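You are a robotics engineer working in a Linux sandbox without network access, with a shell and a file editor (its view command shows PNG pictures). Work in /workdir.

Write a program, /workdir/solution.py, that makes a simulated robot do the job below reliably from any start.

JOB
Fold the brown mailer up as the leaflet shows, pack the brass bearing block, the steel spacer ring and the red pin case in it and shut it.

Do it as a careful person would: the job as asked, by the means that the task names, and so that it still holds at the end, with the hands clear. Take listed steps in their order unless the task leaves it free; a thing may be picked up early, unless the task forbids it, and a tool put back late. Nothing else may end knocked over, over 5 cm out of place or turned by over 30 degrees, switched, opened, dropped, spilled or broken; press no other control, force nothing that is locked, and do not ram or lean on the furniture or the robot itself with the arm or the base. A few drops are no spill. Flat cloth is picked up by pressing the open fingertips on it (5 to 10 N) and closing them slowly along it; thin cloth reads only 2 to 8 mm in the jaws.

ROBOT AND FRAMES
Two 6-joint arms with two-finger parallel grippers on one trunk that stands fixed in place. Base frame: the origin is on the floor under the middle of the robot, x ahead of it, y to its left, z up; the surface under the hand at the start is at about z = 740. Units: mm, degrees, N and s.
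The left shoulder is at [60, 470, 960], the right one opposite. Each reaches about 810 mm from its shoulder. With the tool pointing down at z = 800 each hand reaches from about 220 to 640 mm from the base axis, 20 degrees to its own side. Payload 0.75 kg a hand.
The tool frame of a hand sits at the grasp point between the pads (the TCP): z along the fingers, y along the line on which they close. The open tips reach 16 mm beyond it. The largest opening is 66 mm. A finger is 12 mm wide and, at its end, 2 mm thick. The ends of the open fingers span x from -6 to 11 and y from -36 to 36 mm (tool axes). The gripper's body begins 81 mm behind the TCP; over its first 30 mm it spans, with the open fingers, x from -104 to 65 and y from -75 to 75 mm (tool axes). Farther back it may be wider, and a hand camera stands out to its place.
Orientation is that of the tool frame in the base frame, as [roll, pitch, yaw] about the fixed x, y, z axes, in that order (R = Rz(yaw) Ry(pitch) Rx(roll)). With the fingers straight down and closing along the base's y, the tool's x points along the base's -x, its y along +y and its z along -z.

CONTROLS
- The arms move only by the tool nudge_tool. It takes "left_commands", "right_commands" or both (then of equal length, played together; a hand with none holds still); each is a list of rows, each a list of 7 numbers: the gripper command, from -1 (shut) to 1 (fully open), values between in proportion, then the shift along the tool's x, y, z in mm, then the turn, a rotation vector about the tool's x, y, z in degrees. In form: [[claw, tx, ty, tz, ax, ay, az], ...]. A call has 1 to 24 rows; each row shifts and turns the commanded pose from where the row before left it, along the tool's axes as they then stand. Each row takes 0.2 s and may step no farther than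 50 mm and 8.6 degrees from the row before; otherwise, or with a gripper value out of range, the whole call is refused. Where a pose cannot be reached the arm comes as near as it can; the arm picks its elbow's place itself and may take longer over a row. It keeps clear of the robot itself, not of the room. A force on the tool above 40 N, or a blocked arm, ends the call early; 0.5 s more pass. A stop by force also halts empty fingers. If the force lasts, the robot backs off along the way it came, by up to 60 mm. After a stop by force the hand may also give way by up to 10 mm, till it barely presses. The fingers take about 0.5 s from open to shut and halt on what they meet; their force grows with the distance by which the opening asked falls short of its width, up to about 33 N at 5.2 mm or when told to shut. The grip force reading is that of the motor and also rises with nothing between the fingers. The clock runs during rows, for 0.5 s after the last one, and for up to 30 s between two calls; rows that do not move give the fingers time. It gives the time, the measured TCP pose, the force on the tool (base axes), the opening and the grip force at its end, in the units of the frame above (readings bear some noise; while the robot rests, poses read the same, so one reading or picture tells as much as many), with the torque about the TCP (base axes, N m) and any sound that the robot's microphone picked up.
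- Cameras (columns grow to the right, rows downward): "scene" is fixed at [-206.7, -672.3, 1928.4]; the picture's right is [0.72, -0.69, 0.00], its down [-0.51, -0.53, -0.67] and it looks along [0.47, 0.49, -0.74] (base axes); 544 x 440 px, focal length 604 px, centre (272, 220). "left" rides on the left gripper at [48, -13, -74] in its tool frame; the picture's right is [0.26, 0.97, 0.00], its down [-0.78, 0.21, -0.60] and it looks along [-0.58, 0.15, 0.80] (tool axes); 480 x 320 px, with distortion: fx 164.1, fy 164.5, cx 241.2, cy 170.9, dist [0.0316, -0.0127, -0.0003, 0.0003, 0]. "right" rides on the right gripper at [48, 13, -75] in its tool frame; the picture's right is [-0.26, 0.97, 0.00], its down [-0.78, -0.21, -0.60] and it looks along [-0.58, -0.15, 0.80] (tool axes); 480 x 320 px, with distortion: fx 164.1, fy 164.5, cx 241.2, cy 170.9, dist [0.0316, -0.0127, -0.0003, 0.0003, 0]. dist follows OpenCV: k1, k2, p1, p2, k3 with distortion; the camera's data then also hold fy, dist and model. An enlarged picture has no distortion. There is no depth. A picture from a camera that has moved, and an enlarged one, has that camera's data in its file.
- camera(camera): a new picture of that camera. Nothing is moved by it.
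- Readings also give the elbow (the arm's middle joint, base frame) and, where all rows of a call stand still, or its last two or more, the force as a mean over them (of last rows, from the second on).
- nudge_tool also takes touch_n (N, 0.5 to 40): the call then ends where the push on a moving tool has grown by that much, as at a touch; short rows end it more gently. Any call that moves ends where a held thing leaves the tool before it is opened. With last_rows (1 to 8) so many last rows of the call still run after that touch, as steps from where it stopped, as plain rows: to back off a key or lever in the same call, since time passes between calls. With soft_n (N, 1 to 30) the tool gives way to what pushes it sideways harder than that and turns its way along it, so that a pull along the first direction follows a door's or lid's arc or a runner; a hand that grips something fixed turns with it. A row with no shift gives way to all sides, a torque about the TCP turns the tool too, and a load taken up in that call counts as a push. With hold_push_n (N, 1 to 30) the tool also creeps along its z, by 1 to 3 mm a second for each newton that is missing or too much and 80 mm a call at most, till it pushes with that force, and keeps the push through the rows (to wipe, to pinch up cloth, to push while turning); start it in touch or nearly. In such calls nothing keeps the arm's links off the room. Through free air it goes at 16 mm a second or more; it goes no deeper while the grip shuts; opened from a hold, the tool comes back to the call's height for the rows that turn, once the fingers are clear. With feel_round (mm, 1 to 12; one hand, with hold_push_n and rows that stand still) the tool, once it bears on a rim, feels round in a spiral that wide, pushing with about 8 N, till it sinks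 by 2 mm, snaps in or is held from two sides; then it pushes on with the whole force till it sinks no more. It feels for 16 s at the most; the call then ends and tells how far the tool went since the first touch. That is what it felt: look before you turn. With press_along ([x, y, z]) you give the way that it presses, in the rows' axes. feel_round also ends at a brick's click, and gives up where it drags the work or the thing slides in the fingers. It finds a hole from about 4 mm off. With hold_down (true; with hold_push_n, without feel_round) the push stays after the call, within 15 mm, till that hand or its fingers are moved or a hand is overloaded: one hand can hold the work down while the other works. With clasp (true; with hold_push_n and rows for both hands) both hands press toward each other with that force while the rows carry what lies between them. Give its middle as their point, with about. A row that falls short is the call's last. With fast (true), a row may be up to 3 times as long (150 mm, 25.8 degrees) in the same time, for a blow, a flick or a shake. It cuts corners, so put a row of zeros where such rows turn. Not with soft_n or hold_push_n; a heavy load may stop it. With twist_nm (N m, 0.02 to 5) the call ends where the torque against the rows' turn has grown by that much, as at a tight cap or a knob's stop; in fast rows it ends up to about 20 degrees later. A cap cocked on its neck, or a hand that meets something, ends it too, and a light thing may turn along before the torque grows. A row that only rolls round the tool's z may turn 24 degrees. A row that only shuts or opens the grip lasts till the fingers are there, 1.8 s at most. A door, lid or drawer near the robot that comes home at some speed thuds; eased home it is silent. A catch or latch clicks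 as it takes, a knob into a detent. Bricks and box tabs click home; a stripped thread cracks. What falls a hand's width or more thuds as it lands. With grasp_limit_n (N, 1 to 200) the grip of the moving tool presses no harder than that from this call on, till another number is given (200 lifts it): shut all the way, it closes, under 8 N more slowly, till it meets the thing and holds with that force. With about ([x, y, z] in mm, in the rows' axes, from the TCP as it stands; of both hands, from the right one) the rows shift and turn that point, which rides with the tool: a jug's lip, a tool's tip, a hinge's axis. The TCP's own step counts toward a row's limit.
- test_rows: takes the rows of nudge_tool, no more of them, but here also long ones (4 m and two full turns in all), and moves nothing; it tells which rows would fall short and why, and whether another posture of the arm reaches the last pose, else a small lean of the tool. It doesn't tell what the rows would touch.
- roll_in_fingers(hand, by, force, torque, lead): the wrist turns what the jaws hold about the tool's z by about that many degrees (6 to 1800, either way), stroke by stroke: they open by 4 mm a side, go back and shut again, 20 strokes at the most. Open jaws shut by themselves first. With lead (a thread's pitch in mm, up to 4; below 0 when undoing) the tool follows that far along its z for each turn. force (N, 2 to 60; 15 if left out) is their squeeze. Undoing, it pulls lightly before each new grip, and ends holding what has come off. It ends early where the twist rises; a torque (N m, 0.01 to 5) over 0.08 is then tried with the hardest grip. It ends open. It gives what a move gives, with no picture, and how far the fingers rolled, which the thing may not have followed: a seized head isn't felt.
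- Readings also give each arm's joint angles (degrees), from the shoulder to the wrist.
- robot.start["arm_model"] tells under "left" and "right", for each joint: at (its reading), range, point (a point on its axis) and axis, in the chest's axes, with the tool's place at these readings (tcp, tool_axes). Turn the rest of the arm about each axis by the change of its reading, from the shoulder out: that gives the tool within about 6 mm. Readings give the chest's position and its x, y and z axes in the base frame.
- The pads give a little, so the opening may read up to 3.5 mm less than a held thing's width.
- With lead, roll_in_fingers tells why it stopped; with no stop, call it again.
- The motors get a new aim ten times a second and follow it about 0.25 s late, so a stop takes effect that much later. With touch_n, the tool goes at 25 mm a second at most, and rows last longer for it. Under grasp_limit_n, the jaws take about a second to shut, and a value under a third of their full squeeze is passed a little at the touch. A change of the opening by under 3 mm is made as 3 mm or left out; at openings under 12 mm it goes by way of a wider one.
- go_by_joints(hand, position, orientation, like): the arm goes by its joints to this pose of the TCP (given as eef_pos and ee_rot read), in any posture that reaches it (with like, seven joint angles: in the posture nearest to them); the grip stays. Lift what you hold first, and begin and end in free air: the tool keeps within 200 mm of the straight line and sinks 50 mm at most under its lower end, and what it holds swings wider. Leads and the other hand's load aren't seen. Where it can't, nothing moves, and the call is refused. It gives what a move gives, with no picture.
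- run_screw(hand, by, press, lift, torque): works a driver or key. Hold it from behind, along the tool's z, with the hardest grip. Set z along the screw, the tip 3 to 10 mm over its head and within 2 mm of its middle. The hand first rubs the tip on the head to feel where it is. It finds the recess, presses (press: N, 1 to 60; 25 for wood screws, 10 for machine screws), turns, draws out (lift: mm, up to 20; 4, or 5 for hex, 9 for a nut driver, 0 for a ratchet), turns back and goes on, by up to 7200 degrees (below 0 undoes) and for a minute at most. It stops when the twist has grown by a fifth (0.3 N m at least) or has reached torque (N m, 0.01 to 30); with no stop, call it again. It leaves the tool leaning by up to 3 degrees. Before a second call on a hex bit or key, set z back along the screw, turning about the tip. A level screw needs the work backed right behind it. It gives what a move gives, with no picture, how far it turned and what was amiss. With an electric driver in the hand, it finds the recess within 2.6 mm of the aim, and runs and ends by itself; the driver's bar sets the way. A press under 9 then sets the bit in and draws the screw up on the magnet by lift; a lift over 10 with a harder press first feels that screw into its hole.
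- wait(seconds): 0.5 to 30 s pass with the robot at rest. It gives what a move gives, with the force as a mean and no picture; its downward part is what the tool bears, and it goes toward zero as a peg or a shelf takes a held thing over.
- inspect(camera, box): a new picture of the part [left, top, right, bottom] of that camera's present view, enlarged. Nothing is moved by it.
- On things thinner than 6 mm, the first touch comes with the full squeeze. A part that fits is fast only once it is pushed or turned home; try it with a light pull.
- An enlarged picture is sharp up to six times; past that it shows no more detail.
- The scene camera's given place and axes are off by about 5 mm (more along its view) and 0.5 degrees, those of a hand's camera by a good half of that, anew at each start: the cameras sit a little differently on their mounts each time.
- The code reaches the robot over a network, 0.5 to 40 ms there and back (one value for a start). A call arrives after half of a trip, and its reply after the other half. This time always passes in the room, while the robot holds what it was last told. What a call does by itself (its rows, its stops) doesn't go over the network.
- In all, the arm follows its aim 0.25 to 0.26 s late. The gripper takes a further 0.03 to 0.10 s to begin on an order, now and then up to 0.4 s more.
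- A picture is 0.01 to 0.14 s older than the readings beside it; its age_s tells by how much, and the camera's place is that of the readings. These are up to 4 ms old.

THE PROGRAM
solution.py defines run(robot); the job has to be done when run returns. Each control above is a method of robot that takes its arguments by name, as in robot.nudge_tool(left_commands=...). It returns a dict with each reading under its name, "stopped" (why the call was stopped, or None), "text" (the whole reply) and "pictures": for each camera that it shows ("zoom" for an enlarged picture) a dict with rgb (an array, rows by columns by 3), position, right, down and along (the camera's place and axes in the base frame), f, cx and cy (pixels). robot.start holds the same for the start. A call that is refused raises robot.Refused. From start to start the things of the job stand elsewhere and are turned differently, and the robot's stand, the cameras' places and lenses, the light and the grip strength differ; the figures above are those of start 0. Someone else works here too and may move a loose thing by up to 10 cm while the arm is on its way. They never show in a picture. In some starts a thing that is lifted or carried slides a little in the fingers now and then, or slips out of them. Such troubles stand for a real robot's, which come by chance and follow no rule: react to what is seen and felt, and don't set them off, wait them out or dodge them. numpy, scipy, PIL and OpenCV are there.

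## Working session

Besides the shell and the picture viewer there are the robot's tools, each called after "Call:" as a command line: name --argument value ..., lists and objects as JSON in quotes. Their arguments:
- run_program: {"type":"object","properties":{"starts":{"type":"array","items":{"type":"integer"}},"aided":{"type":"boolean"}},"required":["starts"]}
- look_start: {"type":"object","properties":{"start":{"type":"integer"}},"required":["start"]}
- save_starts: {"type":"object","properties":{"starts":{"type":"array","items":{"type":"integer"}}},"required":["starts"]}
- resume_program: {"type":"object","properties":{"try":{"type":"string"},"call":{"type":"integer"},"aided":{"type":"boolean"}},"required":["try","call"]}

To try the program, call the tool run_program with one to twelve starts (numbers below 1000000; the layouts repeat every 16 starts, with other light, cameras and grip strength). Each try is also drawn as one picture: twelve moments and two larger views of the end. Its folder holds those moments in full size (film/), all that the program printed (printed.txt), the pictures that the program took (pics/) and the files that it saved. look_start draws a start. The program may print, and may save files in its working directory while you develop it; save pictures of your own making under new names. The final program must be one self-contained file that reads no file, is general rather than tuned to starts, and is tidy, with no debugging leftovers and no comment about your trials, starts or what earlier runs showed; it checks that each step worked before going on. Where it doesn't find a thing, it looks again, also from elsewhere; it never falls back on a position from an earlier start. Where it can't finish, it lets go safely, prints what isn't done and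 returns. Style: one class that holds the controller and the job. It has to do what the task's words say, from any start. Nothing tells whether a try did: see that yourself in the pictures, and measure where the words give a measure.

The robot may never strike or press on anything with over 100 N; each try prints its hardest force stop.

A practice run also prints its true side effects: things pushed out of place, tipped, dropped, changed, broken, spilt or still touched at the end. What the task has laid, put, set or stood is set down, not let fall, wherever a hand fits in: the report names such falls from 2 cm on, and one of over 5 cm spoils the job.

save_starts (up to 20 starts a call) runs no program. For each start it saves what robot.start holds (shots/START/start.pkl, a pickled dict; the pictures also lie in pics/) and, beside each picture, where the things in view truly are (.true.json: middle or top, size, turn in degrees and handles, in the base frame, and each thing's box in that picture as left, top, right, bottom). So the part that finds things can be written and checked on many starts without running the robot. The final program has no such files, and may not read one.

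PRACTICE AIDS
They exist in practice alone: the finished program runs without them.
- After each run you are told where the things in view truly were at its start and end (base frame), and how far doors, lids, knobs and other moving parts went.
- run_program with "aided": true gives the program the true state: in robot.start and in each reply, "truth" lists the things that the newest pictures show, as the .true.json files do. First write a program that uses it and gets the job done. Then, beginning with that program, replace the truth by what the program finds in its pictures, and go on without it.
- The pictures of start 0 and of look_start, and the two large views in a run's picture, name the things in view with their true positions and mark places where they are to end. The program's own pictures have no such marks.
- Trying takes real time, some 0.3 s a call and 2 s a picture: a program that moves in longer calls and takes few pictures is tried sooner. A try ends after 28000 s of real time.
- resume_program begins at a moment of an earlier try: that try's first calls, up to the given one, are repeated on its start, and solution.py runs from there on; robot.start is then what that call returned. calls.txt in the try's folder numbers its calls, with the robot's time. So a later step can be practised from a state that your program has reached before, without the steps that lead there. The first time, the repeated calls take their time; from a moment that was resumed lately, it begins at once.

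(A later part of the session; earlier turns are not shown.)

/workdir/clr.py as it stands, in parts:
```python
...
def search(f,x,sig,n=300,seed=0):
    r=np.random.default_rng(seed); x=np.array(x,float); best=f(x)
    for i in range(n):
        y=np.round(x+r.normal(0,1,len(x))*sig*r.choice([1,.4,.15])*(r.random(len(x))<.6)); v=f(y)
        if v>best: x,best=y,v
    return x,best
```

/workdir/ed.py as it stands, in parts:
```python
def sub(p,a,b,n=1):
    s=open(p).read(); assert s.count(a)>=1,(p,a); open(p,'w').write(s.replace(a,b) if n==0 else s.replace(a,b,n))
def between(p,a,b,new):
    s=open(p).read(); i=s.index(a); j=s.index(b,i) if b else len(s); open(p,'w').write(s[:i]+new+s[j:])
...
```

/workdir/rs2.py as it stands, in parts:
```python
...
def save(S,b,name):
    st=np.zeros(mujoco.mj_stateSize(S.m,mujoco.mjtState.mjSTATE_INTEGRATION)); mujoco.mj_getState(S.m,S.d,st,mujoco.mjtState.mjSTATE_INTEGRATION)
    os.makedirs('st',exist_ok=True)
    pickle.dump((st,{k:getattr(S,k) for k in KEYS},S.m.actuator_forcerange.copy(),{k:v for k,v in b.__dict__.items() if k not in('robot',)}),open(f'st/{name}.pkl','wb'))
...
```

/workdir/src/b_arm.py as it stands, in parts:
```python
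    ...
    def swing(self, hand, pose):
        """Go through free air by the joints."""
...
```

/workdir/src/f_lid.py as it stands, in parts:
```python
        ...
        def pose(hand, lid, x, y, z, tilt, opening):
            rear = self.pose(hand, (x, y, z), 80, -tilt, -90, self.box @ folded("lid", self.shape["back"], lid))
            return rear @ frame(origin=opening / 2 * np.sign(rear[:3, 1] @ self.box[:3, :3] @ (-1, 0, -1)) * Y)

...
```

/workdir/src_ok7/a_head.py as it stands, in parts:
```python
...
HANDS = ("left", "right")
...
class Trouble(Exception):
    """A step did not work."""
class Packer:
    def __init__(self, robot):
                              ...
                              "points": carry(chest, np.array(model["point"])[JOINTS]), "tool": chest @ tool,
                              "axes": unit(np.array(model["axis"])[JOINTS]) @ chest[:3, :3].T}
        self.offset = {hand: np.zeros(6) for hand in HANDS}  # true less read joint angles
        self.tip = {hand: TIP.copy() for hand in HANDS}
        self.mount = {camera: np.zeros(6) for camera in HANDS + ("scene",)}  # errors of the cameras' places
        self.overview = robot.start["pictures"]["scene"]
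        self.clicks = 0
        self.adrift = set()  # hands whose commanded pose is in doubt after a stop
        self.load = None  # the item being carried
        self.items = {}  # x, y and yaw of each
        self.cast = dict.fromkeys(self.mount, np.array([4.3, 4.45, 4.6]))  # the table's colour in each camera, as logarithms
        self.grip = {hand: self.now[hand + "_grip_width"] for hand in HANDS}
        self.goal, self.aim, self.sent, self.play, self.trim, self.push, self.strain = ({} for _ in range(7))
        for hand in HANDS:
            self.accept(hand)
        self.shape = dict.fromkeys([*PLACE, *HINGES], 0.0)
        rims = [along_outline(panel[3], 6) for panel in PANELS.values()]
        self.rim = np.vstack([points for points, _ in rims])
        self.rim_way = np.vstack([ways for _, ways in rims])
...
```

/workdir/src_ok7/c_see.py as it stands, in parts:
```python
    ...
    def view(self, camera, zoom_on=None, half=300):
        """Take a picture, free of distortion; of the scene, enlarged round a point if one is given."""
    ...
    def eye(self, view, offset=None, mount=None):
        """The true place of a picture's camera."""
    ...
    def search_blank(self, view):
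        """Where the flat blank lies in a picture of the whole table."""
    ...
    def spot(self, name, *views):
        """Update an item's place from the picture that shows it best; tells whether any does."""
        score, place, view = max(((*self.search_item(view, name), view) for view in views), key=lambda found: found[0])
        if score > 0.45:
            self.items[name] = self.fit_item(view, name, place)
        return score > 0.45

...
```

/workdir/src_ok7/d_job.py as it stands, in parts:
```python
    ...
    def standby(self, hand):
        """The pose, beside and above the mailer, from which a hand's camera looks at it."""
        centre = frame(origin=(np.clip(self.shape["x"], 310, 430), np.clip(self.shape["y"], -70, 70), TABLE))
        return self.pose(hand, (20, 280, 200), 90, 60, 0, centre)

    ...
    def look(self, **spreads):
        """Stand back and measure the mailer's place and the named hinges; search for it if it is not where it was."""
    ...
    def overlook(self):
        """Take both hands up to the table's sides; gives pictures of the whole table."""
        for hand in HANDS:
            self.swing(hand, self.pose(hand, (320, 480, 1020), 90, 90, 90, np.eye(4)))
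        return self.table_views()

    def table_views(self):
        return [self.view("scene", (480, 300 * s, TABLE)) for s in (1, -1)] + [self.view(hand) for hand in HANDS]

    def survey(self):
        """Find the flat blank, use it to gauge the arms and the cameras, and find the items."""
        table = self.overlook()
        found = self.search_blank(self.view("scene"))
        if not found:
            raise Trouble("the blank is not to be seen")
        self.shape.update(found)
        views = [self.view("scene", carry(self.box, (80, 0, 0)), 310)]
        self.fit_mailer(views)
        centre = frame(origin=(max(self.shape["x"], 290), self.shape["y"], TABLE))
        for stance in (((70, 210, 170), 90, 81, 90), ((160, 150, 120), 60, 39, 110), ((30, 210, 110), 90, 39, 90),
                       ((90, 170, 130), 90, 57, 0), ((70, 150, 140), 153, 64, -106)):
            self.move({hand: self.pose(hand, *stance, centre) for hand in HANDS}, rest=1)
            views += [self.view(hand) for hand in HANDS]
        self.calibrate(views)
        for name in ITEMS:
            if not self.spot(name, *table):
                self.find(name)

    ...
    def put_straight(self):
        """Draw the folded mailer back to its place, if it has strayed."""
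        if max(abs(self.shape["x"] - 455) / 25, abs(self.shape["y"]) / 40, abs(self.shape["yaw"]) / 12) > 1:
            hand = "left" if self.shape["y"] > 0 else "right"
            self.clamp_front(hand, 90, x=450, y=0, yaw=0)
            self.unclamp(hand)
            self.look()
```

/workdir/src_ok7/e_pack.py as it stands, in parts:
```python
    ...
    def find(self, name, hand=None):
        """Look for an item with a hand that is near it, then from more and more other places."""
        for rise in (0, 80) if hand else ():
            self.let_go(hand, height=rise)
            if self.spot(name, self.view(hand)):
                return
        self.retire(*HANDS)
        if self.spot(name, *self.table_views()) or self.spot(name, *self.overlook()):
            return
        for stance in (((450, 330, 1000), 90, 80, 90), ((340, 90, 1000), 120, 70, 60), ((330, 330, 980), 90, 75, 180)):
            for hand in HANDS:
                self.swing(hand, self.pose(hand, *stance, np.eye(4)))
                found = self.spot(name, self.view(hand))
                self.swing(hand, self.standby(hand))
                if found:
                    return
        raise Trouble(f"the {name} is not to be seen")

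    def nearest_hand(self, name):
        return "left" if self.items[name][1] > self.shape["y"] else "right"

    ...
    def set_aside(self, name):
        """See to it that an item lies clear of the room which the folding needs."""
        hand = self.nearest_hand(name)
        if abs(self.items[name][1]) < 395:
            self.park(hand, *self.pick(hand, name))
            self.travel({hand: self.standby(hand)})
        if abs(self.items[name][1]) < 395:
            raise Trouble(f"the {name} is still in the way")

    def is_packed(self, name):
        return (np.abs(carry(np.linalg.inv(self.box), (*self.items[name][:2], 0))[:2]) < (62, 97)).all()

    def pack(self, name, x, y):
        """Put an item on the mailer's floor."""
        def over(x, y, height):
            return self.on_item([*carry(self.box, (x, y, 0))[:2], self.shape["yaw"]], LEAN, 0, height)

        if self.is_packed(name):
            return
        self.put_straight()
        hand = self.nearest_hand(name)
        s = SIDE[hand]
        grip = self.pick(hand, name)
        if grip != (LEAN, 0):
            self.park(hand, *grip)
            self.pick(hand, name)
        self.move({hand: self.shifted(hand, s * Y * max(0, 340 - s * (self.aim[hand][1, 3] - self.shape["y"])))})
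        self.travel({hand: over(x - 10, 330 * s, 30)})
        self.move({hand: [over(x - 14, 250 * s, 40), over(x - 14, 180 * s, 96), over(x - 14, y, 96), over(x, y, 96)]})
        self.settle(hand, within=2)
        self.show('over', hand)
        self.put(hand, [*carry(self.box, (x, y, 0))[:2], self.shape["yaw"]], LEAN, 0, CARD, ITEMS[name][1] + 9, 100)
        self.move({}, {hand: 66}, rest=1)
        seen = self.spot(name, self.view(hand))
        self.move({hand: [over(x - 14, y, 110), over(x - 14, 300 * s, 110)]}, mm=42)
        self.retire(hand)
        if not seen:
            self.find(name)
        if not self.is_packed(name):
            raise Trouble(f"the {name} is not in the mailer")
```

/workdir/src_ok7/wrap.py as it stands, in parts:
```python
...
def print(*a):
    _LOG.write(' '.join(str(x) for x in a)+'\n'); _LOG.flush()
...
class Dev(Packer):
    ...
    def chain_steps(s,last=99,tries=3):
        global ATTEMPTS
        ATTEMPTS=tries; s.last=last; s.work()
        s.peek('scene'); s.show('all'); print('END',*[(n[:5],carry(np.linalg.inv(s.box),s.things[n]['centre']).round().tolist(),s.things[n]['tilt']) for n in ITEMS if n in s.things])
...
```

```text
truly, at the start (base frame, mm): brown mailer middle [324.0, 143.0, 741.0], turned -124.0 degrees; brass bearing block middle [541.0, -389.0, 748.0], turned 105.0 degrees; brown mailer inside top [327.0, 141.0, 743.0], turned -124.0 degrees; steel spacer ring middle [658.0, 450.0, 748.0], turned 159.0 degrees; red pin case middle [645.0, 238.0, 749.0], turned -63.0 degrees; brown mailer left outer wall middle [406.0, 263.0, 741.0], turned to 0.0 degrees (shut 90.0, open 0.0); brown mailer left wall top middle [428.0, 296.0, 741.0], turned to 0.0 degrees (shut 90.0, open 0.0); brown mailer right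 back ear middle [331.0, -26.0, 741.0], turned to 0.0 degrees (shut 90.0, open 0.0); brown mailer right wall top middle [219.0, -9.0, 741.0], turned to 0.0 degrees (shut 90.0, open 0.0); brown mailer left front ear middle [316.0, 312.0, 741.0], turned to -0.0 degrees (shut 90.0, open 0.0); brown mailer right outer wall middle [242.0, 23.0, 741.0], turned to -0.0 degrees (shut 90.0, open 0.0); brown mailer left inner wall middle [450.0, 328.0, 741.0], turned to 0.0 degrees (shut 90.0, open 0.0); brown mailer right inner wall middle [197.0, -42.0, 741.0], turned to 0.0 degrees (shut 90.0, open 0.0); brown mailer left back ear middle [484.0, 197.0, 741.0], turned to 0.0 degrees (shut 90.0, open 0.0); brown mailer front wall middle [239.0, 201.0, 741.0], turned to 0.0 degrees (shut 90.0, open 0.0); brown mailer right lid wing middle [423.0, -76.0, 741.0], turned to 0.0 degrees (shut 90.0, open 0.0)
truly, at the end (base frame, mm): brown mailer left wall top middle [440.0, 103.0, 815.0], turned to 88.0 degrees (shut 90.0, open 0.0); brown mailer right wall top middle [438.0, -107.0, 815.0], turned to 85.4 degrees (shut 90.0, open 0.0); brown mailer left outer wall middle [441.0, 106.0, 778.0], turned to 89.6 degrees (shut 90.0, open 0.0); brown mailer right outer wall middle [438.0, -111.0, 778.0], turned to 89.6 degrees (shut 90.0, open 0.0); brown mailer left lid wing middle [441.0, 95.0, 785.0], turned to 89.2 degrees (shut 90.0, open 0.0); brown mailer left inner wall middle [440.0, 99.0, 779.0], turned to 91.4 degrees (shut 90.0, open 0.0); brown mailer right lid wing middle [438.0, -100.0, 785.0], turned to 89.2 degrees (shut 90.0, open 0.0); brown mailer right inner wall middle [438.0, -104.0, 779.0], turned to 94.0 degrees (shut 90.0, open 0.0); brown mailer lid middle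 [439.0, -2.0, 812.0], turned to 91.0 degrees (shut 90.0, open 0.0); brown mailer back wall middle [505.0, -3.0, 778.0], turned to 91.0 degrees (shut 90.0, open 0.0); brown mailer tuck flap middle [375.0, -1.0, 777.0], turned to 88.7 degrees (shut 90.0, open 0.0); brown mailer front wall middle [372.0, -1.0, 778.0], turned to 89.3 degrees (shut 90.0, open 0.0); leaflet middle [798.0, 75.0, 873.0], turned -91.0 degrees
truly, parts that move: brown mailer left outer wall turns from 90 (shut) to 0 (open) degrees: 0 at the start, 0 to 90.5 on the way, 89.6 at the end; brown mailer left wall top turns from 90 (shut) to 0 (open) degrees: 0 at the start, -0.1 to 94.6 on the way, 88 at the end; brown mailer right back ear turns from 90 (shut) to 0 (open) degrees: 0 at the start, -1.1 to 138.2 on the way, 89.6 at the end; brown mailer right wall top turns from 90 (shut) to 0 (open) degrees: 0 at the start, 0 to 97.5 on the way, 85.4 at the end; brown mailer left front ear turns from 90 (shut) to 0 (open) degrees: -0 at the start, -6.5 to 139 on the way, 89.6 at the end; brown mailer right outer wall turns from 90 (shut) to 0 (open) degrees: -0 at the start, -0 to 90.4 on the way, 89.6 at the end; brown mailer left inner wall turns from 90 (shut) to 0 (open) degrees: 0 at the start, -0.1 to 111.3 on the way, 91.4 at the end; brown mailer right inner wall turns from 90 (shut) to 0 (open) degrees: 0 at the start, 0 to 110.1 on the way, 94 at the end
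Could not set the red pin case aside: a move was stopped: stopped in row 7 (left hand): the held thing left the tool; the commanded pose is now the measured one
Could not pack the brass bearing block: a move was stopped: stopped in row 1 (right hand): the held thing left the tool; the commanded pose is now the measured one
The mailer is folded, packed and shut.

start 209: the program ran to its end; ended at 919 s after 573 calls; force stops 0; side effects: none; picture: runs/067_start209/film.png
truly, at the start (base frame, mm): brown mailer middle [312.0, -20.0, 741.0], turned -117.0 degrees; brass bearing block middle [464.0, -342.0, 748.0], turned 156.0 degrees; brown mailer inside top [316.0, -22.0, 743.0], turned -117.0 degrees; steel spacer ring middle [529.0, 169.0, 748.0], turned 120.0 degrees; red pin case middle [362.0, 301.0, 749.0], turned -96.0 degrees; brown mailer right back ear middle [341.0, -187.0, 741.0], turned to 0.0 degrees (shut 90.0, open 0.0); brown mailer right outer wall middle [246.0, -149.0, 741.0], turned to -0.0 degrees (shut 90.0, open 0.0); brown mailer right wall top middle [228.0, -185.0, 741.0], turned to 0.0 degrees (shut 90.0, open 0.0); brown mailer left inner wall middle [415.0, 179.0, 741.0], turned to 0.0 degrees (shut 90.0, open 0.0); brown mailer left wall top middle [397.0, 144.0, 741.0], turned to 0.0 degrees (shut 90.0, open 0.0); brown mailer right inner wall middle [210.0, -220.0, 741.0], turned to 0.0 degrees (shut 90.0, open 0.0); brown mailer left outer wall middle [379.0, 108.0, 741.0], turned to 0.0 degrees (shut 90.0, open 0.0); brown mailer back wall middle [404.0, -68.0, 741.0], turned to -0.0 degrees (shut 90.0, open 0.0); brown mailer left front ear middle [284.0, 146.0, 741.0], turned to -0.0 degrees (shut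 90.0, open 0.0); brown mailer right lid wing middle [438.0, -225.0, 741.0], turned to 0.0 degrees (shut 90.0, open 0.0); brown mailer right front ear middle [160.0, -94.0, 741.0], turned to -0.0 degrees (shut 90.0, open 0.0)
truly, at the end (base frame, mm): brown mailer left wall top middle [449.0, 107.0, 815.0], turned to 89.4 degrees (shut 90.0, open 0.0); brown mailer right wall top middle [447.0, -104.0, 815.0], turned to 87.8 degrees (shut 90.0, open 0.0); brown mailer left outer wall middle [449.0, 110.0, 778.0], turned to 89.6 degrees (shut 90.0, open 0.0); brown mailer left lid wing middle [450.0, 99.0, 785.0], turned to 89.2 degrees (shut 90.0, open 0.0); brown mailer left inner wall middle [449.0, 103.0, 779.0], turned to 90.1 degrees (shut 90.0, open 0.0); brown mailer right outer wall middle [447.0, -107.0, 778.0], turned to 89.6 degrees (shut 90.0, open 0.0); brown mailer right lid wing middle [447.0, -96.0, 785.0], turned to 89.2 degrees (shut 90.0, open 0.0); brown mailer right inner wall middle [447.0, -100.0, 779.0], turned to 91.6 degrees (shut 90.0, open 0.0); brown mailer lid middle [448.0, 2.0, 812.0], turned to 91.0 degrees (shut 90.0, open 0.0); brown mailer back wall middle [514.0, 1.0, 778.0], turned to 91.0 degrees (shut 90.0, open 0.0); brown mailer tuck flap middle [384.0, 2.0, 777.0], turned to 88.7 degrees (shut 90.0, open 0.0); brown mailer front wall middle [381.0, 2.0, 778.0], turned to 89.3 degrees (shut 90.0, open 0.0); leaflet middle [752.0, -104.0, 873.0], turned -90.0 degrees
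truly, parts that move: brown mailer right back ear turns from 90 (shut) to 0 (open) degrees: 0 at the start, -1 to 132.1 on the way, 89.6 at the end; brown mailer right outer wall turns from 90 (shut) to 0 (open) degrees: -0 at the start, -0 to 90.3 on the way, 89.6 at the end; brown mailer right wall top turns from 90 (shut) to 0 (open) degrees: 0 at the start, -0.1 to 95.8 on the way, 87.8 at the end; brown mailer left inner wall turns from 90 (shut) to 0 (open) degrees: 0 at the start, 0 to 111.3 on the way, 90.1 at the end; brown mailer left wall top turns from 90 (shut) to 0 (open) degrees: 0 at the start, 0 to 93.5 on the way, 89.4 at the end; brown mailer right inner wall turns from 90 (shut) to 0 (open) degrees: 0 at the start, 0 to 110.5 on the way, 91.6 at the end; brown mailer left outer wall turns from 90 (shut) to 0 (open) degrees: 0 at the start, 0 to 90.4 on the way, 89.6 at the end; brown mailer back wall turns from 90 (shut) to 0 (open) degrees: -0 at the start, -0 to 98.1 on the way, 91 at the end
The mailer is folded, packed and shut.

start 210: the program ran to its end; ended at 929 s after 582 calls; force stops 0; side effects: none; picture: runs/067_start210/film.png
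truly, at the start (base frame, mm): brown mailer middle [292.0, -37.0, 741.0], turned -118.0 degrees; brass bearing block middle [581.0, -330.0, 748.0], turned 175.0 degrees; brown mailer inside top [296.0, -39.0, 743.0], turned -118.0 degrees; steel spacer ring middle [439.0, 245.0, 748.0], turned -135.0 degrees; red pin case middle [506.0, 344.0, 749.0], turned 64.0 degrees; brown mailer left inner wall middle [396.0, 161.0, 741.0], turned to 0.0 degrees (shut 90.0, open 0.0); brown mailer left wall top middle [378.0, 126.0, 741.0], turned to 0.0 degrees (shut 90.0, open 0.0); brown mailer back wall middle [383.0, -85.0, 741.0], turned to -0.0 degrees (shut 90.0, open 0.0); brown mailer right back ear middle [319.0, -204.0, 741.0], turned to 0.0 degrees (shut 90.0, open 0.0); brown mailer left outer wall middle [359.0, 91.0, 741.0], turned to 0.0 degrees (shut 90.0, open 0.0); brown mailer left front ear middle [265.0, 130.0, 741.0], turned to -0.0 degrees (shut 90.0, open 0.0); brown mailer right outer wall middle [225.0, -166.0, 741.0], turned to -0.0 degrees (shut 90.0, open 0.0); brown mailer right wall top middle [206.0, -201.0, 741.0], turned to 0.0 degrees (shut 90.0, open 0.0); brown mailer right lid wing middle [416.0, -243.0, 741.0], turned to 0.0 degrees (shut 90.0, open 0.0); brown mailer lid middle [473.0, -132.0, 741.0], turned to -0.0 degrees (shut 90.0, open 0.0); brown mailer right inner wall middle [188.0, -236.0, 741.0], turned to 0.0 degrees (shut 90.0, open 0.0)
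truly, at the end (base frame, mm): brown mailer left wall top middle [454.0, 109.0, 814.0], turned to 92.9 degrees (shut 90.0, open 0.0); brown mailer right wall top middle [456.0, -101.0, 815.0], turned to 82.0 degrees (shut 90.0, open 0.0); brown mailer left outer wall middle [454.0, 112.0, 778.0], turned to 89.6 degrees (shut 90.0, open 0.0); brown mailer left lid wing middle [455.0, 101.0, 785.0], turned to 89.2 degrees (shut 90.0, open 0.0); brown mailer right outer wall middle [456.0, -105.0, 778.0], turned to 89.7 degrees (shut 90.0, open 0.0); brown mailer left inner wall middle [454.0, 105.0, 778.0], turned to 86.6 degrees (shut 90.0, open 0.0); brown mailer right lid wing middle [456.0, -94.0, 785.0], turned to 89.2 degrees (shut 90.0, open 0.0); brown mailer right inner wall middle [456.0, -98.0, 779.0], turned to 97.4 degrees (shut 90.0, open 0.0); brown mailer lid middle [455.0, 4.0, 812.0], turned to 91.0 degrees (shut 90.0, open 0.0); brown mailer front wall middle [388.0, 3.0, 778.0], turned to 89.3 degrees (shut 90.0, open 0.0); brown mailer tuck flap middle [391.0, 3.0, 777.0], turned to 88.7 degrees (shut 90.0, open 0.0); brown mailer back wall middle [521.0, 4.0, 778.0], turned to 91.0 degrees (shut 90.0, open 0.0); leaflet middle [752.0, 22.0, 873.0], turned -91.0 degrees
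truly, parts that move: brown mailer left inner wall turns from 90 (shut) to 0 (open) degrees: 0 at the start, 0 to 110.7 on the way, 86.6 at the end; brown mailer left wall top turns from 90 (shut) to 0 (open) degrees: 0 at the start, 0 to 97.8 on the way, 92.9 at the end; brown mailer back wall turns from 90 (shut) to 0 (open) degrees: -0 at the start, -0 to 100.6 on the way, 91 at the end; brown mailer right back ear turns from 90 (shut) to 0 (open) degrees: 0 at the start, -1.3 to 133.9 on the way, 89.6 at the end; brown mailer left outer wall turns from 90 (shut) to 0 (open) degrees: 0 at the start, 0 to 90.4 on the way, 89.6 at the end; brown mailer left front ear turns from 90 (shut) to 0 (open) degrees: -0 at the start, -14.1 to 137 on the way, 89.6 at the end; brown mailer right outer wall turns from 90 (shut) to 0 (open) degrees: -0 at the start, -0.2 to 90.4 on the way, 89.7 at the end; brown mailer right wall top turns from 90 (shut) to 0 (open) degrees: 0 at the start, -0.1 to 98.2 on the way, 82 at the end
The mailer is folded, packed and shut.

start 211: the program ran to its end; ended at 947 s after 591 calls; force stops 0; side effects: none; picture: runs/067_start211/film.png
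truly, at the start (base frame, mm): brown mailer middle [302.0, -67.0, 741.0], turned -84.0 degrees; brass bearing block middle [427.0, -286.0, 748.0], turned -148.0 degrees; brown mailer inside top [306.0, -67.0, 743.0], turned -84.0 degrees; steel spacer ring middle [440.0, 223.0, 748.0], turned -63.0 degrees; red pin case middle [658.0, 313.0, 749.0], turned 143.0 degrees; brown mailer right back ear middle [417.0, -190.0, 741.0], turned to 0.0 degrees (shut 90.0, open 0.0); brown mailer right outer wall middle [317.0, -211.0, 741.0], turned to -0.0 degrees (shut 90.0, open 0.0); brown mailer right wall top middle [322.0, -251.0, 741.0], turned to 0.0 degrees (shut 90.0, open 0.0); brown mailer back wall middle [404.0, -56.0, 741.0], turned to -0.0 degrees (shut 90.0, open 0.0); brown mailer right lid wing middle [519.0, -169.0, 741.0], turned to 0.0 degrees (shut 90.0, open 0.0); brown mailer right inner wall middle [326.0, -290.0, 741.0], turned to 0.0 degrees (shut 90.0, open 0.0); brown mailer lid middle [505.0, -45.0, 741.0], turned to -0.0 degrees (shut 90.0, open 0.0); brown mailer right front ear middle [215.0, -212.0, 741.0], turned to -0.0 degrees (shut 90.0, open 0.0); brown mailer front wall middle [200.0, -78.0, 741.0], turned to 0.0 degrees (shut 90.0, open 0.0); brown mailer left inner wall middle [278.0, 156.0, 741.0], turned to 0.0 degrees (shut 90.0, open 0.0); brown mailer left wall top middle [282.0, 117.0, 741.0], turned to 0.0 degrees (shut 90.0, open 0.0)
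truly, at the end (base frame, mm): brown mailer left wall top middle [448.0, 114.0, 814.0], turned to 92.0 degrees (shut 90.0, open 0.0); brown mailer right wall top middle [446.0, -96.0, 815.0], turned to 87.3 degrees (shut 90.0, open 0.0); brown mailer left outer wall middle [448.0, 118.0, 778.0], turned to 89.6 degrees (shut 90.0, open 0.0); brown mailer left lid wing middle [448.0, 106.0, 785.0], turned to 89.2 degrees (shut 90.0, open 0.0); brown mailer right outer wall middle [446.0, -100.0, 778.0], turned to 89.6 degrees (shut 90.0, open 0.0); brown mailer left inner wall middle [448.0, 110.0, 778.0], turned to 87.4 degrees (shut 90.0, open 0.0); brown mailer right lid wing middle [446.0, -88.0, 785.0], turned to 89.2 degrees (shut 90.0, open 0.0); brown mailer right inner wall middle [446.0, -92.0, 779.0], turned to 92.1 degrees (shut 90.0, open 0.0); brown mailer lid middle [447.0, 9.0, 812.0], turned to 91.0 degrees (shut 90.0, open 0.0); brown mailer front wall middle [380.0, 10.0, 778.0], turned to 89.3 degrees (shut 90.0, open 0.0); brown mailer tuck flap middle [383.0, 10.0, 777.0], turned to 88.7 degrees (shut 90.0, open 0.0); brown mailer back wall middle [513.0, 8.0, 778.0], turned to 91.0 degrees (shut 90.0, open 0.0); leaflet middle [744.0, -25.0, 873.0], turned -93.0 degrees
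truly, parts that move: brown mailer right back ear turns from 90 (shut) to 0 (open) degrees: 0 at the start, -1 to 134.1 on the way, 89.6 at the end; brown mailer right outer wall turns from 90 (shut) to 0 (open) degrees: -0 at the start, -0 to 90.4 on the way, 89.6 at the end; brown mailer right wall top turns from 90 (shut) to 0 (open) degrees: 0 at the start, -0.1 to 96.8 on the way, 87.3 at the end; brown mailer back wall turns from 90 (shut) to 0 (open) degrees: -0 at the start, -0.3 to 139.8 on the way, 91 at the end; brown mailer right lid wing turns from 90 (shut) to 0 (open) degrees: 0 at the start, -0.6 to 113.8 on the way, 89.2 at the end; brown mailer right inner wall turns from 90 (shut) to 0 (open) degrees: 0 at the start, -0.2 to 115.3 on the way, 92.1 at the end; brown mailer lid turns from 90 (shut) to 0 (open) degrees: -0 at the start, -1.7 to 91 on the way, 91 at the end; brown mailer right front ear turns from 90 (shut) to 0 (open) degrees: -0 at the start, -19.9 to 140.2 on the way, 89.6 at the end
The mailer is folded, packed and shut.
```

View /workdir/runs/067_start208/film.png

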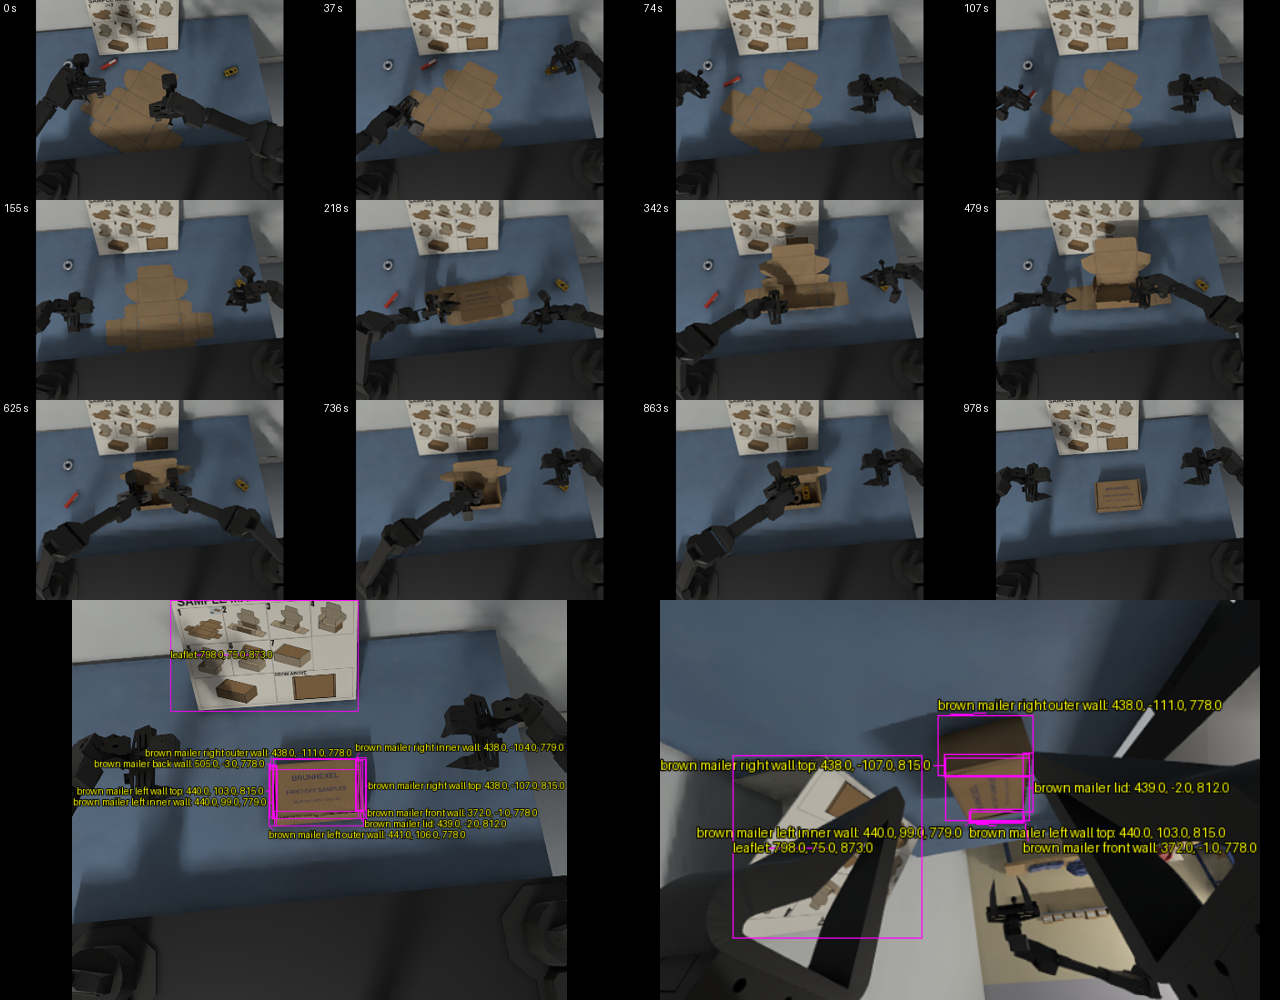

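```bash
cd /workdir && cp solution.py fallback2.py && cp -r src src_ok8; ls runs/067_start208 runs/067_start208/film; ls runs/067_start208/pics | wc -l; ls runs/067_start208/pics | tail -60 | tr '\n' ' '; cat sheet.py
```

```text
runs/067_start208:
calls.txt
film
film.png
pics
printed.txt
solution.py

runs/067_start208/film:
00_0s.png
01_37s.png
02_74s.png
03_107s.png
04_155s.png
05_218s.png
06_342s.png
07_479s.png
08_625s.png
09_736s.png
10_863s.png
11_978s.png
234
464_left.json 464_left.png 482_left.json 482_left.png 492_left.json 492_left.png 495_left.json 495_left.png 512_left.json 512_left.png 521_right.json 521_right.png 524_right.json 524_right.png 542_zoom.json 542_zoom.png 543_left.json 543_left.png 544_right.json 544_right.png 549_right.json 549_right.png 552_right.json 552_right.png 566_right.json 566_right.png 586_zoom.json 586_zoom.png 587_left.json 587_left.png 588_right.json 588_right.png 603_zoom.json 603_zoom.png 604_left.json 604_left.png 605_right.json 605_right.png 619_zoom.json 619_zoom.png 620_left.json 620_left.png 621_right.json 621_right.png 635_zoom.json 635_zoom.png 636_left.json 636_left.png 637_right.json 637_right.png 649_zoom.json 649_zoom.png 650_right.json 650_right.png 662_zoom.json 662_zoom.png 663_left.json 663_left.png 664_right.json 664_right.png import sys
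from PIL import Image
out=sys.argv[1]; cols=int(sys.argv[2]); fs=sys.argv[3:]
ims=[Image.open(f).convert('RGB') for f in fs]
W=max(i.size[0] for i in ims);H=max(i.size[1] for i in ims)
rows=(len(ims)+cols-1)//cols
S=Image.new('RGB',(W*cols,H*rows))
for k,i in enumerate(ims): S.paste(i,((k%cols)*W,(k//cols)*H))
S.save(out)
```

```bash
cd /workdir && cat > contents.py <<'EOF'
import sys,glob,re
from PIL import Image,ImageDraw
run=sys.argv[1]; k=int(sys.argv[2]) if len(sys.argv)>2 else -4
ds=sorted(glob.glob(f'runs/{run}_*'),key=lambda d:int(d.split('start')[1]))
S=Image.new('RGB',(4*320,((len(ds)+3)//4)*260))
for i,d in enumerate(ds):
    z=sorted(glob.glob(d+'/pics/*_zoom.png'))[k]
    im=Image.open(z).convert('RGB'); w,h=im.size
    im=im.crop((int(w*.22),int(h*.3),int(w*.72),int(h*.8))).resize((320,260),Image.LANCZOS).point(lambda v:min(255,int(255*(v/255)**.6)))
    ImageDraw.Draw(im).text((4,4),d[5:],fill='yellow'); S.paste(im,((i%4)*320,(i//4)*260))
S.save('pics/a.png')
EOF
python3 contents.py 067 -4
```

```text
(no output)
```

View /workdir/pics/a.png

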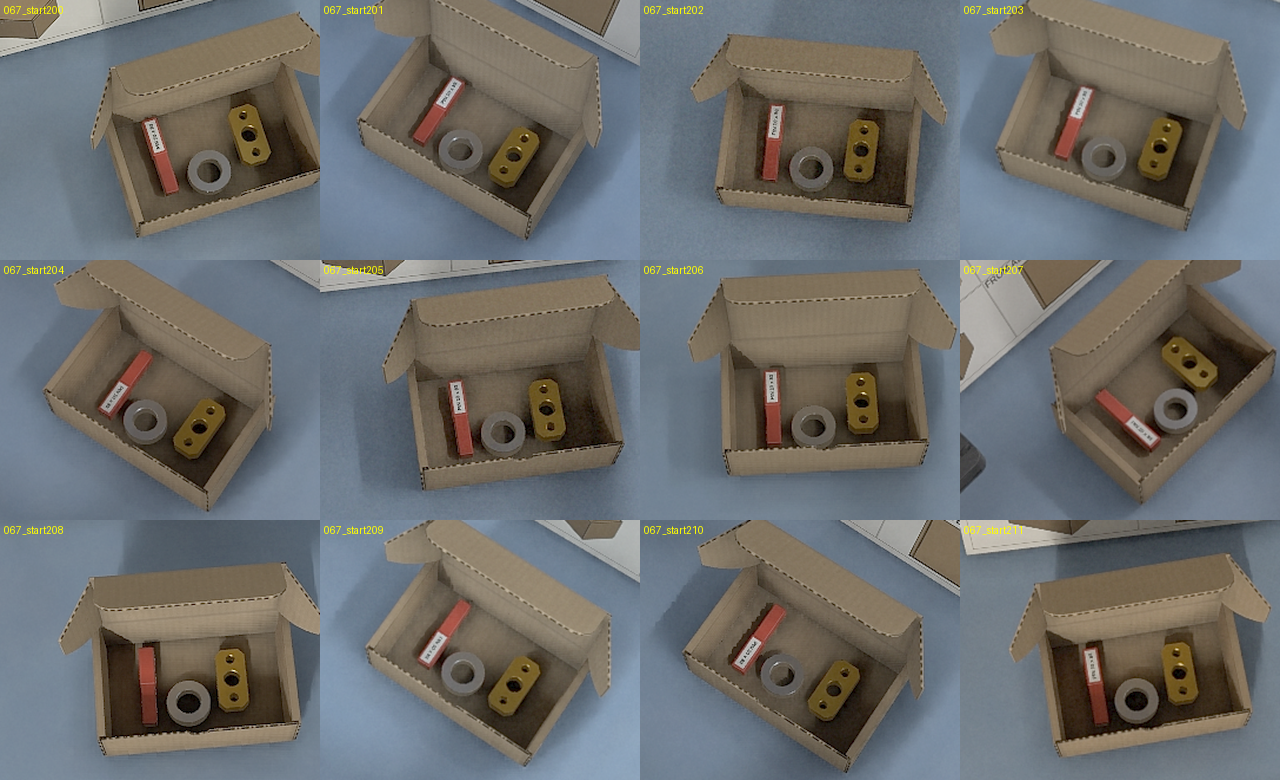

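```bash
cd /workdir && cat > /tmp/e1.py <<'EOF'
from ed import *
between(P,'''        if self.spot(name, *self.table_views()) or self.spot(name, *self.overlook()):''','''    def nearest_hand''','''        if not (self.spot(name, *self.table_views()) or self.spot(name, *self.overlook())
                or self.roam(lambda view: self.spot(name, view))):
            raise Trouble(f"the {name} is not to be seen")

''')
sub(D,'''    def survey(self):''','''    def roam(self, search):
        """Look over the table from other places, till a search finds something in a picture; gives what it has found."""
        for stance in (((450, 330, 1000), 90, 80, 90), ((340, 90, 1000), 120, 70, 60), ((330, 330, 980), 90, 75, 180)):
            for hand in HANDS:
                self.swing(hand, self.pose(hand, *stance, np.eye(4)))
                found = search(self.view(hand))
                self.swing(hand, self.standby(hand))
                if found:
                    return found

    def survey(self):''')
sub(D,'''found = self.search_blank(self.view("scene"))''','''found = self.search_blank(self.view("scene")) or self.roam(self.search_blank)''')
sub(G,'''        self.load = None
        for hand in HANDS:
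            width''','''        self.items.pop(self.load, None)
        self.load = None
        for hand in HANDS:
            width''')
sub(P,'''        hand = self.nearest_hand(name)
        if abs(self.items[name][1]) < 395:
            self.park''','''        if name not in self.items:
            self.find(name)
        hand = self.nearest_hand(name)
        if abs(self.items[name][1]) < 395:
            self.park''')
sub(P,'''        if self.is_packed(name):
            return
        self.put_straight()''','''        if name not in self.items:
            self.find(name)
        if self.is_packed(name):
            return
        self.put_straight()''')
sub(A,'''self.items = {}  # x, y and yaw of each''','''self.items = {}  # x, y and yaw of each whose place is known''')
EOF
PYTHONPATH=. python3 /tmp/e1.py && cat > dev/r1.py <<'EOF'
def experiment(b):
    real=b.search_blank
    def sb(view):
        r=real(view); print('search',view['camera'],r,b.true.get('x'),b.true.get('y'),b.true.get('yaw'))
        return None if view['camera']=='scene' else r
    b.search_blank=sb
    b.chain_steps(0)
    b.look()
EOF
python3 build.py dev/r1.py; sed -n 28,48p src/e_pack.py; ls runs/063_start7 | head; grep MARK runs/063_start7/log.txt | tr '\n' ';'
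```

```text
        raise Trouble(f"the {name} is out of reach")

    def find(self, name, hand=None):
        """Look for an item with a hand that is near it, then from more and more other places."""
        for rise in (0, 80) if hand else ():
            self.let_go(hand, height=rise)
            if self.spot(name, self.view(hand)):
                return
        self.retire(*HANDS)
        if not (self.spot(name, *self.table_views()) or self.spot(name, *self.overlook())
                or self.roam(lambda view: self.spot(name, view))):
            raise Trouble(f"the {name} is not to be seen")

    def nearest_hand(self, name):
        return "left" if self.items[name][1] > self.shape["y"] else "right"

    def pick(self, hand, name):
        """Take an item up, looking at it on the way down; gives the grip's lean and tilt."""
        def seen(plan):
            """The item's place, turned as the plan, if it still lies near that."""
            self.find(name, hand)
calls.txt
film
film.png
log.txt
marks.pkl
pics
printed.txt
solution.py
MARK 0 24 t 22.0;MARK 1 50 t 55.9;MARK 2 51 t 56.9;MARK 3 72 t 81.3;MARK 4 99 t 112.4;MARK 5 146 t 195.1;MARK 6 200 t 279.3;MARK 7 233 t 348.0;MARK 8 267 t 416.8;MARK 9 330 t 512.3;MARK 10 392 t 599.5;MARK 11 407 t 616.4;MARK 12 437 t 660.2;MARK 13 468 t 705.3;MARK 14 496 t 737.5;MARK 15 516 t 767.5;MARK 16 535 t 791.3;MARK 17 554 t 816.5;MARK 18 574 t 848.9;MARK 19 613 t 895.6;
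```

Call:
run_program --starts '[8,12,3]' --aided true

```text
start 8: the program ran to its end; ended at 35 s after 33 calls; force stops 0; side effects: none; picture: runs/068_start8/film.png
truly, at the start (base frame, mm): brown mailer middle [288.0, 120.0, 741.0], turned -124.0 degrees; brass bearing block middle [440.0, -244.0, 748.0], turned -80.0 degrees; brown mailer inside top [292.0, 117.0, 743.0], turned -124.0 degrees; steel spacer ring middle [519.0, 308.0, 748.0], turned -100.0 degrees; red pin case middle [529.0, 464.0, 749.0], turned -14.0 degrees; brown mailer left front ear middle [280.0, 288.0, 741.0], turned to -0.0 degrees (shut 90.0, open 0.0); brown mailer left wall top middle [392.0, 272.0, 741.0], turned to 0.0 degrees (shut 90.0, open 0.0); brown mailer left inner wall middle [414.0, 305.0, 741.0], turned to 0.0 degrees (shut 90.0, open 0.0); brown mailer left outer wall middle [370.0, 240.0, 741.0], turned to 0.0 degrees (shut 90.0, open 0.0); brown mailer right back ear middle [296.0, -49.0, 741.0], turned to 0.0 degrees (shut 90.0, open 0.0); brown mailer right outer wall middle [207.0, 0.0, 741.0], turned to -0.0 degrees (shut 90.0, open 0.0); brown mailer right wall top middle [184.0, -33.0, 741.0], turned to 0.0 degrees (shut 90.0, open 0.0); brown mailer left back ear middle [448.0, 174.0, 741.0], turned to 0.0 degrees (shut 90.0, open 0.0); brown mailer back wall middle [374.0, 62.0, 741.0], turned to -0.0 degrees (shut 90.0, open 0.0); brown mailer front wall middle [203.0, 177.0, 741.0], turned to 0.0 degrees (shut 90.0, open 0.0); brown mailer right inner wall middle [162.0, -66.0, 741.0], turned to 0.0 degrees (shut 90.0, open 0.0)
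truly, at the end (base frame, mm): brown mailer middle [288.0, 120.0, 741.0], turned -124.0 degrees; brass bearing block middle [440.0, -244.0, 748.0], turned -80.0 degrees; brown mailer inside top [292.0, 117.0, 743.0], turned -124.0 degrees; steel spacer ring middle [519.0, 308.0, 748.0], turned -100.0 degrees; red pin case middle [529.0, 464.0, 749.0], turned -14.0 degrees; brown mailer left outer wall middle [370.0, 240.0, 741.0], turned to 0.0 degrees (shut 90.0, open 0.0); brown mailer left wall top middle [392.0, 272.0, 741.0], turned to 0.0 degrees (shut 90.0, open 0.0); brown mailer right back ear middle [296.0, -49.0, 741.0], turned to 0.0 degrees (shut 90.0, open 0.0); brown mailer left front ear middle [280.0, 288.0, 741.0], turned to -0.0 degrees (shut 90.0, open 0.0); brown mailer right lid wing middle [388.0, -99.0, 741.0], turned to 0.0 degrees (shut 90.0, open 0.0); brown mailer left inner wall middle [414.0, 305.0, 741.0], turned to 0.0 degrees (shut 90.0, open 0.0); brown mailer back wall middle [374.0, 62.0, 741.0], turned to -0.0 degrees (shut 90.0, open 0.0); brown mailer left back ear middle [448.0, 174.0, 741.0], turned to 0.0 degrees (shut 90.0, open 0.0); brown mailer lid middle [457.0, 5.0, 741.0], turned to -0.0 degrees (shut 90.0, open 0.0); brown mailer right outer wall middle [207.0, 0.0, 741.0], turned to -0.0 degrees (shut 90.0, open 0.0); brown mailer front wall middle [203.0, 177.0, 741.0], turned to 0.0 degrees (shut 90.0, open 0.0)
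truly, parts that move: brown mailer left front ear turns from 90 (shut) to 0 (open) degrees: -0 at the start, -0 to -0 on the way, -0 at the end; brown mailer left wall top turns from 90 (shut) to 0 (open) degrees: 0 at the start, 0 to 0 on the way, 0 at the end; brown mailer left inner wall turns from 90 (shut) to 0 (open) degrees: 0 at the start, 0 to 0 on the way, 0 at the end; brown mailer left outer wall turns from 90 (shut) to 0 (open) degrees: 0 at the start, 0 to 0 on the way, 0 at the end; brown mailer right back ear turns from 90 (shut) to 0 (open) degrees: 0 at the start, 0 to 0 on the way, 0 at the end; brown mailer right outer wall turns from 90 (shut) to 0 (open) degrees: -0 at the start, -0 to -0 on the way, -0 at the end; brown mailer right wall top turns from 90 (shut) to 0 (open) degrees: 0 at the start, 0 to 0 on the way, 0 at the end; brown mailer left back ear turns from 90 (shut) to 0 (open) degrees: 0 at the start, 0 to 0 on the way, 0 at the end

start 12: the program ran to its end; ended at 35 s after 33 calls; force stops 0; side effects: none; picture: runs/068_start12/film.png
truly, at the start (base frame, mm): brown mailer middle [288.0, 14.0, 741.0], turned -64.0 degrees; brass bearing block middle [637.0, -364.0, 748.0], turned 38.0 degrees; brown mailer inside top [292.0, 16.0, 743.0], turned -64.0 degrees; steel spacer ring middle [700.0, 220.0, 748.0], turned 75.0 degrees; red pin case middle [548.0, 296.0, 749.0], turned 180.0 degrees; brown mailer left lid wing middle [419.0, 216.0, 741.0], turned to 0.0 degrees (shut 90.0, open 0.0); brown mailer left back ear middle [321.0, 180.0, 741.0], turned to 0.0 degrees (shut 90.0, open 0.0); brown mailer right outer wall middle [351.0, -116.0, 741.0], turned to -0.0 degrees (shut 90.0, open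 0.0); brown mailer right wall top middle [368.0, -152.0, 741.0], turned to 0.0 degrees (shut 90.0, open 0.0); brown mailer right front ear middle [255.0, -151.0, 741.0], turned to -0.0 degrees (shut 90.0, open 0.0); brown mailer right inner wall middle [385.0, -188.0, 741.0], turned to 0.0 degrees (shut 90.0, open 0.0); brown mailer back wall middle [381.0, 59.0, 741.0], turned to -0.0 degrees (shut 90.0, open 0.0); brown mailer lid middle [473.0, 103.0, 741.0], turned to -0.0 degrees (shut 90.0, open 0.0); brown mailer right back ear middle [439.0, -63.0, 741.0], turned to 0.0 degrees (shut 90.0, open 0.0); brown mailer left outer wall middle [225.0, 145.0, 741.0], turned to 0.0 degrees (shut 90.0, open 0.0); brown mailer left wall top middle [208.0, 181.0, 741.0], turned to 0.0 degrees (shut 90.0, open 0.0)
truly, at the end (base frame, mm): brown mailer middle [288.0, 14.0, 741.0], turned -64.0 degrees; brass bearing block middle [637.0, -364.0, 748.0], turned 38.0 degrees; brown mailer inside top [292.0, 16.0, 743.0], turned -64.0 degrees; steel spacer ring middle [700.0, 220.0, 748.0], turned 75.0 degrees; red pin case middle [548.0, 296.0, 749.0], turned 180.0 degrees; brown mailer right outer wall middle [351.0, -116.0, 741.0], turned to -0.0 degrees (shut 90.0, open 0.0); brown mailer left back ear middle [321.0, 180.0, 741.0], turned to 0.0 degrees (shut 90.0, open 0.0); brown mailer right wall top middle [368.0, -152.0, 741.0], turned to 0.0 degrees (shut 90.0, open 0.0); brown mailer right inner wall middle [385.0, -188.0, 741.0], turned to 0.0 degrees (shut 90.0, open 0.0); brown mailer left lid wing middle [419.0, 216.0, 741.0], turned to 0.0 degrees (shut 90.0, open 0.0); brown mailer right front ear middle [255.0, -151.0, 741.0], turned to -0.0 degrees (shut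 90.0, open 0.0); brown mailer right back ear middle [439.0, -63.0, 741.0], turned to 0.0 degrees (shut 90.0, open 0.0); brown mailer back wall middle [381.0, 59.0, 741.0], turned to -0.0 degrees (shut 90.0, open 0.0); brown mailer lid middle [473.0, 103.0, 741.0], turned to -0.0 degrees (shut 90.0, open 0.0); brown mailer left outer wall middle [225.0, 145.0, 741.0], turned to 0.0 degrees (shut 90.0, open 0.0); brown mailer left wall top middle [208.0, 181.0, 741.0], turned to 0.0 degrees (shut 90.0, open 0.0)
truly, parts that move: brown mailer left lid wing turns from 90 (shut) to 0 (open) degrees: 0 at the start, 0 to 0 on the way, 0 at the end; brown mailer left back ear turns from 90 (shut) to 0 (open) degrees: 0 at the start, 0 to 0 on the way, 0 at the end; brown mailer right outer wall turns from 90 (shut) to 0 (open) degrees: -0 at the start, -0 to -0 on the way, -0 at the end; brown mailer right wall top turns from 90 (shut) to 0 (open) degrees: 0 at the start, 0 to 0 on the way, 0 at the end; brown mailer right front ear turns from 90 (shut) to 0 (open) degrees: -0 at the start, -0 to -0 on the way, -0 at the end; brown mailer right inner wall turns from 90 (shut) to 0 (open) degrees: 0 at the start, 0 to 0 on the way, 0 at the end; brown mailer back wall turns from 90 (shut) to 0 (open) degrees: -0 at the start, -0 to -0 on the way, -0 at the end; brown mailer lid turns from 90 (shut) to 0 (open) degrees: -0 at the start, -0 to -0 on the way, -0 at the end

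start 3: the program ran to its end; ended at 29 s after 30 calls; force stops 0; side effects: none; picture: runs/068_start3/film.png
truly, at the start (base frame, mm): brown mailer middle [302.0, -67.0, 741.0], turned -84.0 degrees; brass bearing block middle [427.0, -286.0, 748.0], turned -148.0 degrees; brown mailer inside top [306.0, -67.0, 743.0], turned -84.0 degrees; steel spacer ring middle [440.0, 223.0, 748.0], turned -63.0 degrees; red pin case middle [658.0, 313.0, 749.0], turned 143.0 degrees; brown mailer left wall top middle [282.0, 117.0, 741.0], turned to 0.0 degrees (shut 90.0, open 0.0); brown mailer left outer wall middle [286.0, 77.0, 741.0], turned to 0.0 degrees (shut 90.0, open 0.0); brown mailer left back ear middle [388.0, 78.0, 741.0], turned to 0.0 degrees (shut 90.0, open 0.0); brown mailer left inner wall middle [278.0, 156.0, 741.0], turned to 0.0 degrees (shut 90.0, open 0.0); brown mailer right back ear middle [417.0, -190.0, 741.0], turned to 0.0 degrees (shut 90.0, open 0.0); brown mailer right outer wall middle [317.0, -211.0, 741.0], turned to -0.0 degrees (shut 90.0, open 0.0); brown mailer right wall top middle [322.0, -251.0, 741.0], turned to 0.0 degrees (shut 90.0, open 0.0); brown mailer right inner wall middle [326.0, -290.0, 741.0], turned to 0.0 degrees (shut 90.0, open 0.0); brown mailer left front ear middle [186.0, 56.0, 741.0], turned to -0.0 degrees (shut 90.0, open 0.0); brown mailer back wall middle [404.0, -56.0, 741.0], turned to -0.0 degrees (shut 90.0, open 0.0); brown mailer right lid wing middle [519.0, -169.0, 741.0], turned to 0.0 degrees (shut 90.0, open 0.0)
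truly, at the end (base frame, mm): brown mailer middle [302.0, -67.0, 741.0], turned -84.0 degrees; brass bearing block middle [427.0, -286.0, 748.0], turned -148.0 degrees; brown mailer inside top [306.0, -67.0, 743.0], turned -84.0 degrees; steel spacer ring middle [440.0, 223.0, 748.0], turned -63.0 degrees; red pin case middle [658.0, 313.0, 749.0], turned 143.0 degrees; brown mailer right wall top middle [322.0, -251.0, 741.0], turned to 0.0 degrees (shut 90.0, open 0.0); brown mailer right outer wall middle [317.0, -211.0, 741.0], turned to -0.0 degrees (shut 90.0, open 0.0); brown mailer left back ear middle [388.0, 78.0, 741.0], turned to 0.0 degrees (shut 90.0, open 0.0); brown mailer right back ear middle [417.0, -190.0, 741.0], turned to 0.0 degrees (shut 90.0, open 0.0); brown mailer right inner wall middle [326.0, -290.0, 741.0], turned to 0.0 degrees (shut 90.0, open 0.0); brown mailer left outer wall middle [286.0, 77.0, 741.0], turned to 0.0 degrees (shut 90.0, open 0.0); brown mailer left wall top middle [282.0, 117.0, 741.0], turned to 0.0 degrees (shut 90.0, open 0.0); brown mailer left inner wall middle [278.0, 156.0, 741.0], turned to 0.0 degrees (shut 90.0, open 0.0); brown mailer back wall middle [404.0, -56.0, 741.0], turned to -0.0 degrees (shut 90.0, open 0.0); brown mailer left lid wing middle [492.0, 79.0, 741.0], turned to 0.0 degrees (shut 90.0, open 0.0); brown mailer right front ear middle [215.0, -212.0, 741.0], turned to -0.0 degrees (shut 90.0, open 0.0)
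truly, parts that move: brown mailer left wall top turns from 90 (shut) to 0 (open) degrees: 0 at the start, 0 to 0 on the way, 0 at the end; brown mailer left outer wall turns from 90 (shut) to 0 (open) degrees: 0 at the start, 0 to 0 on the way, 0 at the end; brown mailer left back ear turns from 90 (shut) to 0 (open) degrees: 0 at the start, 0 to 0 on the way, 0 at the end; brown mailer left inner wall turns from 90 (shut) to 0 (open) degrees: 0 at the start, 0 to 0 on the way, 0 at the end; brown mailer right back ear turns from 90 (shut) to 0 (open) degrees: 0 at the start, 0 to 0 on the way, 0 at the end; brown mailer right outer wall turns from 90 (shut) to 0 (open) degrees: -0 at the start, -0 to -0 on the way, -0 at the end; brown mailer right wall top turns from 90 (shut) to 0 (open) degrees: 0 at the start, 0 to 0 on the way, 0 at the end; brown mailer right inner wall turns from 90 (shut) to 0 (open) degrees: 0 at the start, 0 to 0 on the way, 0 at the end
```

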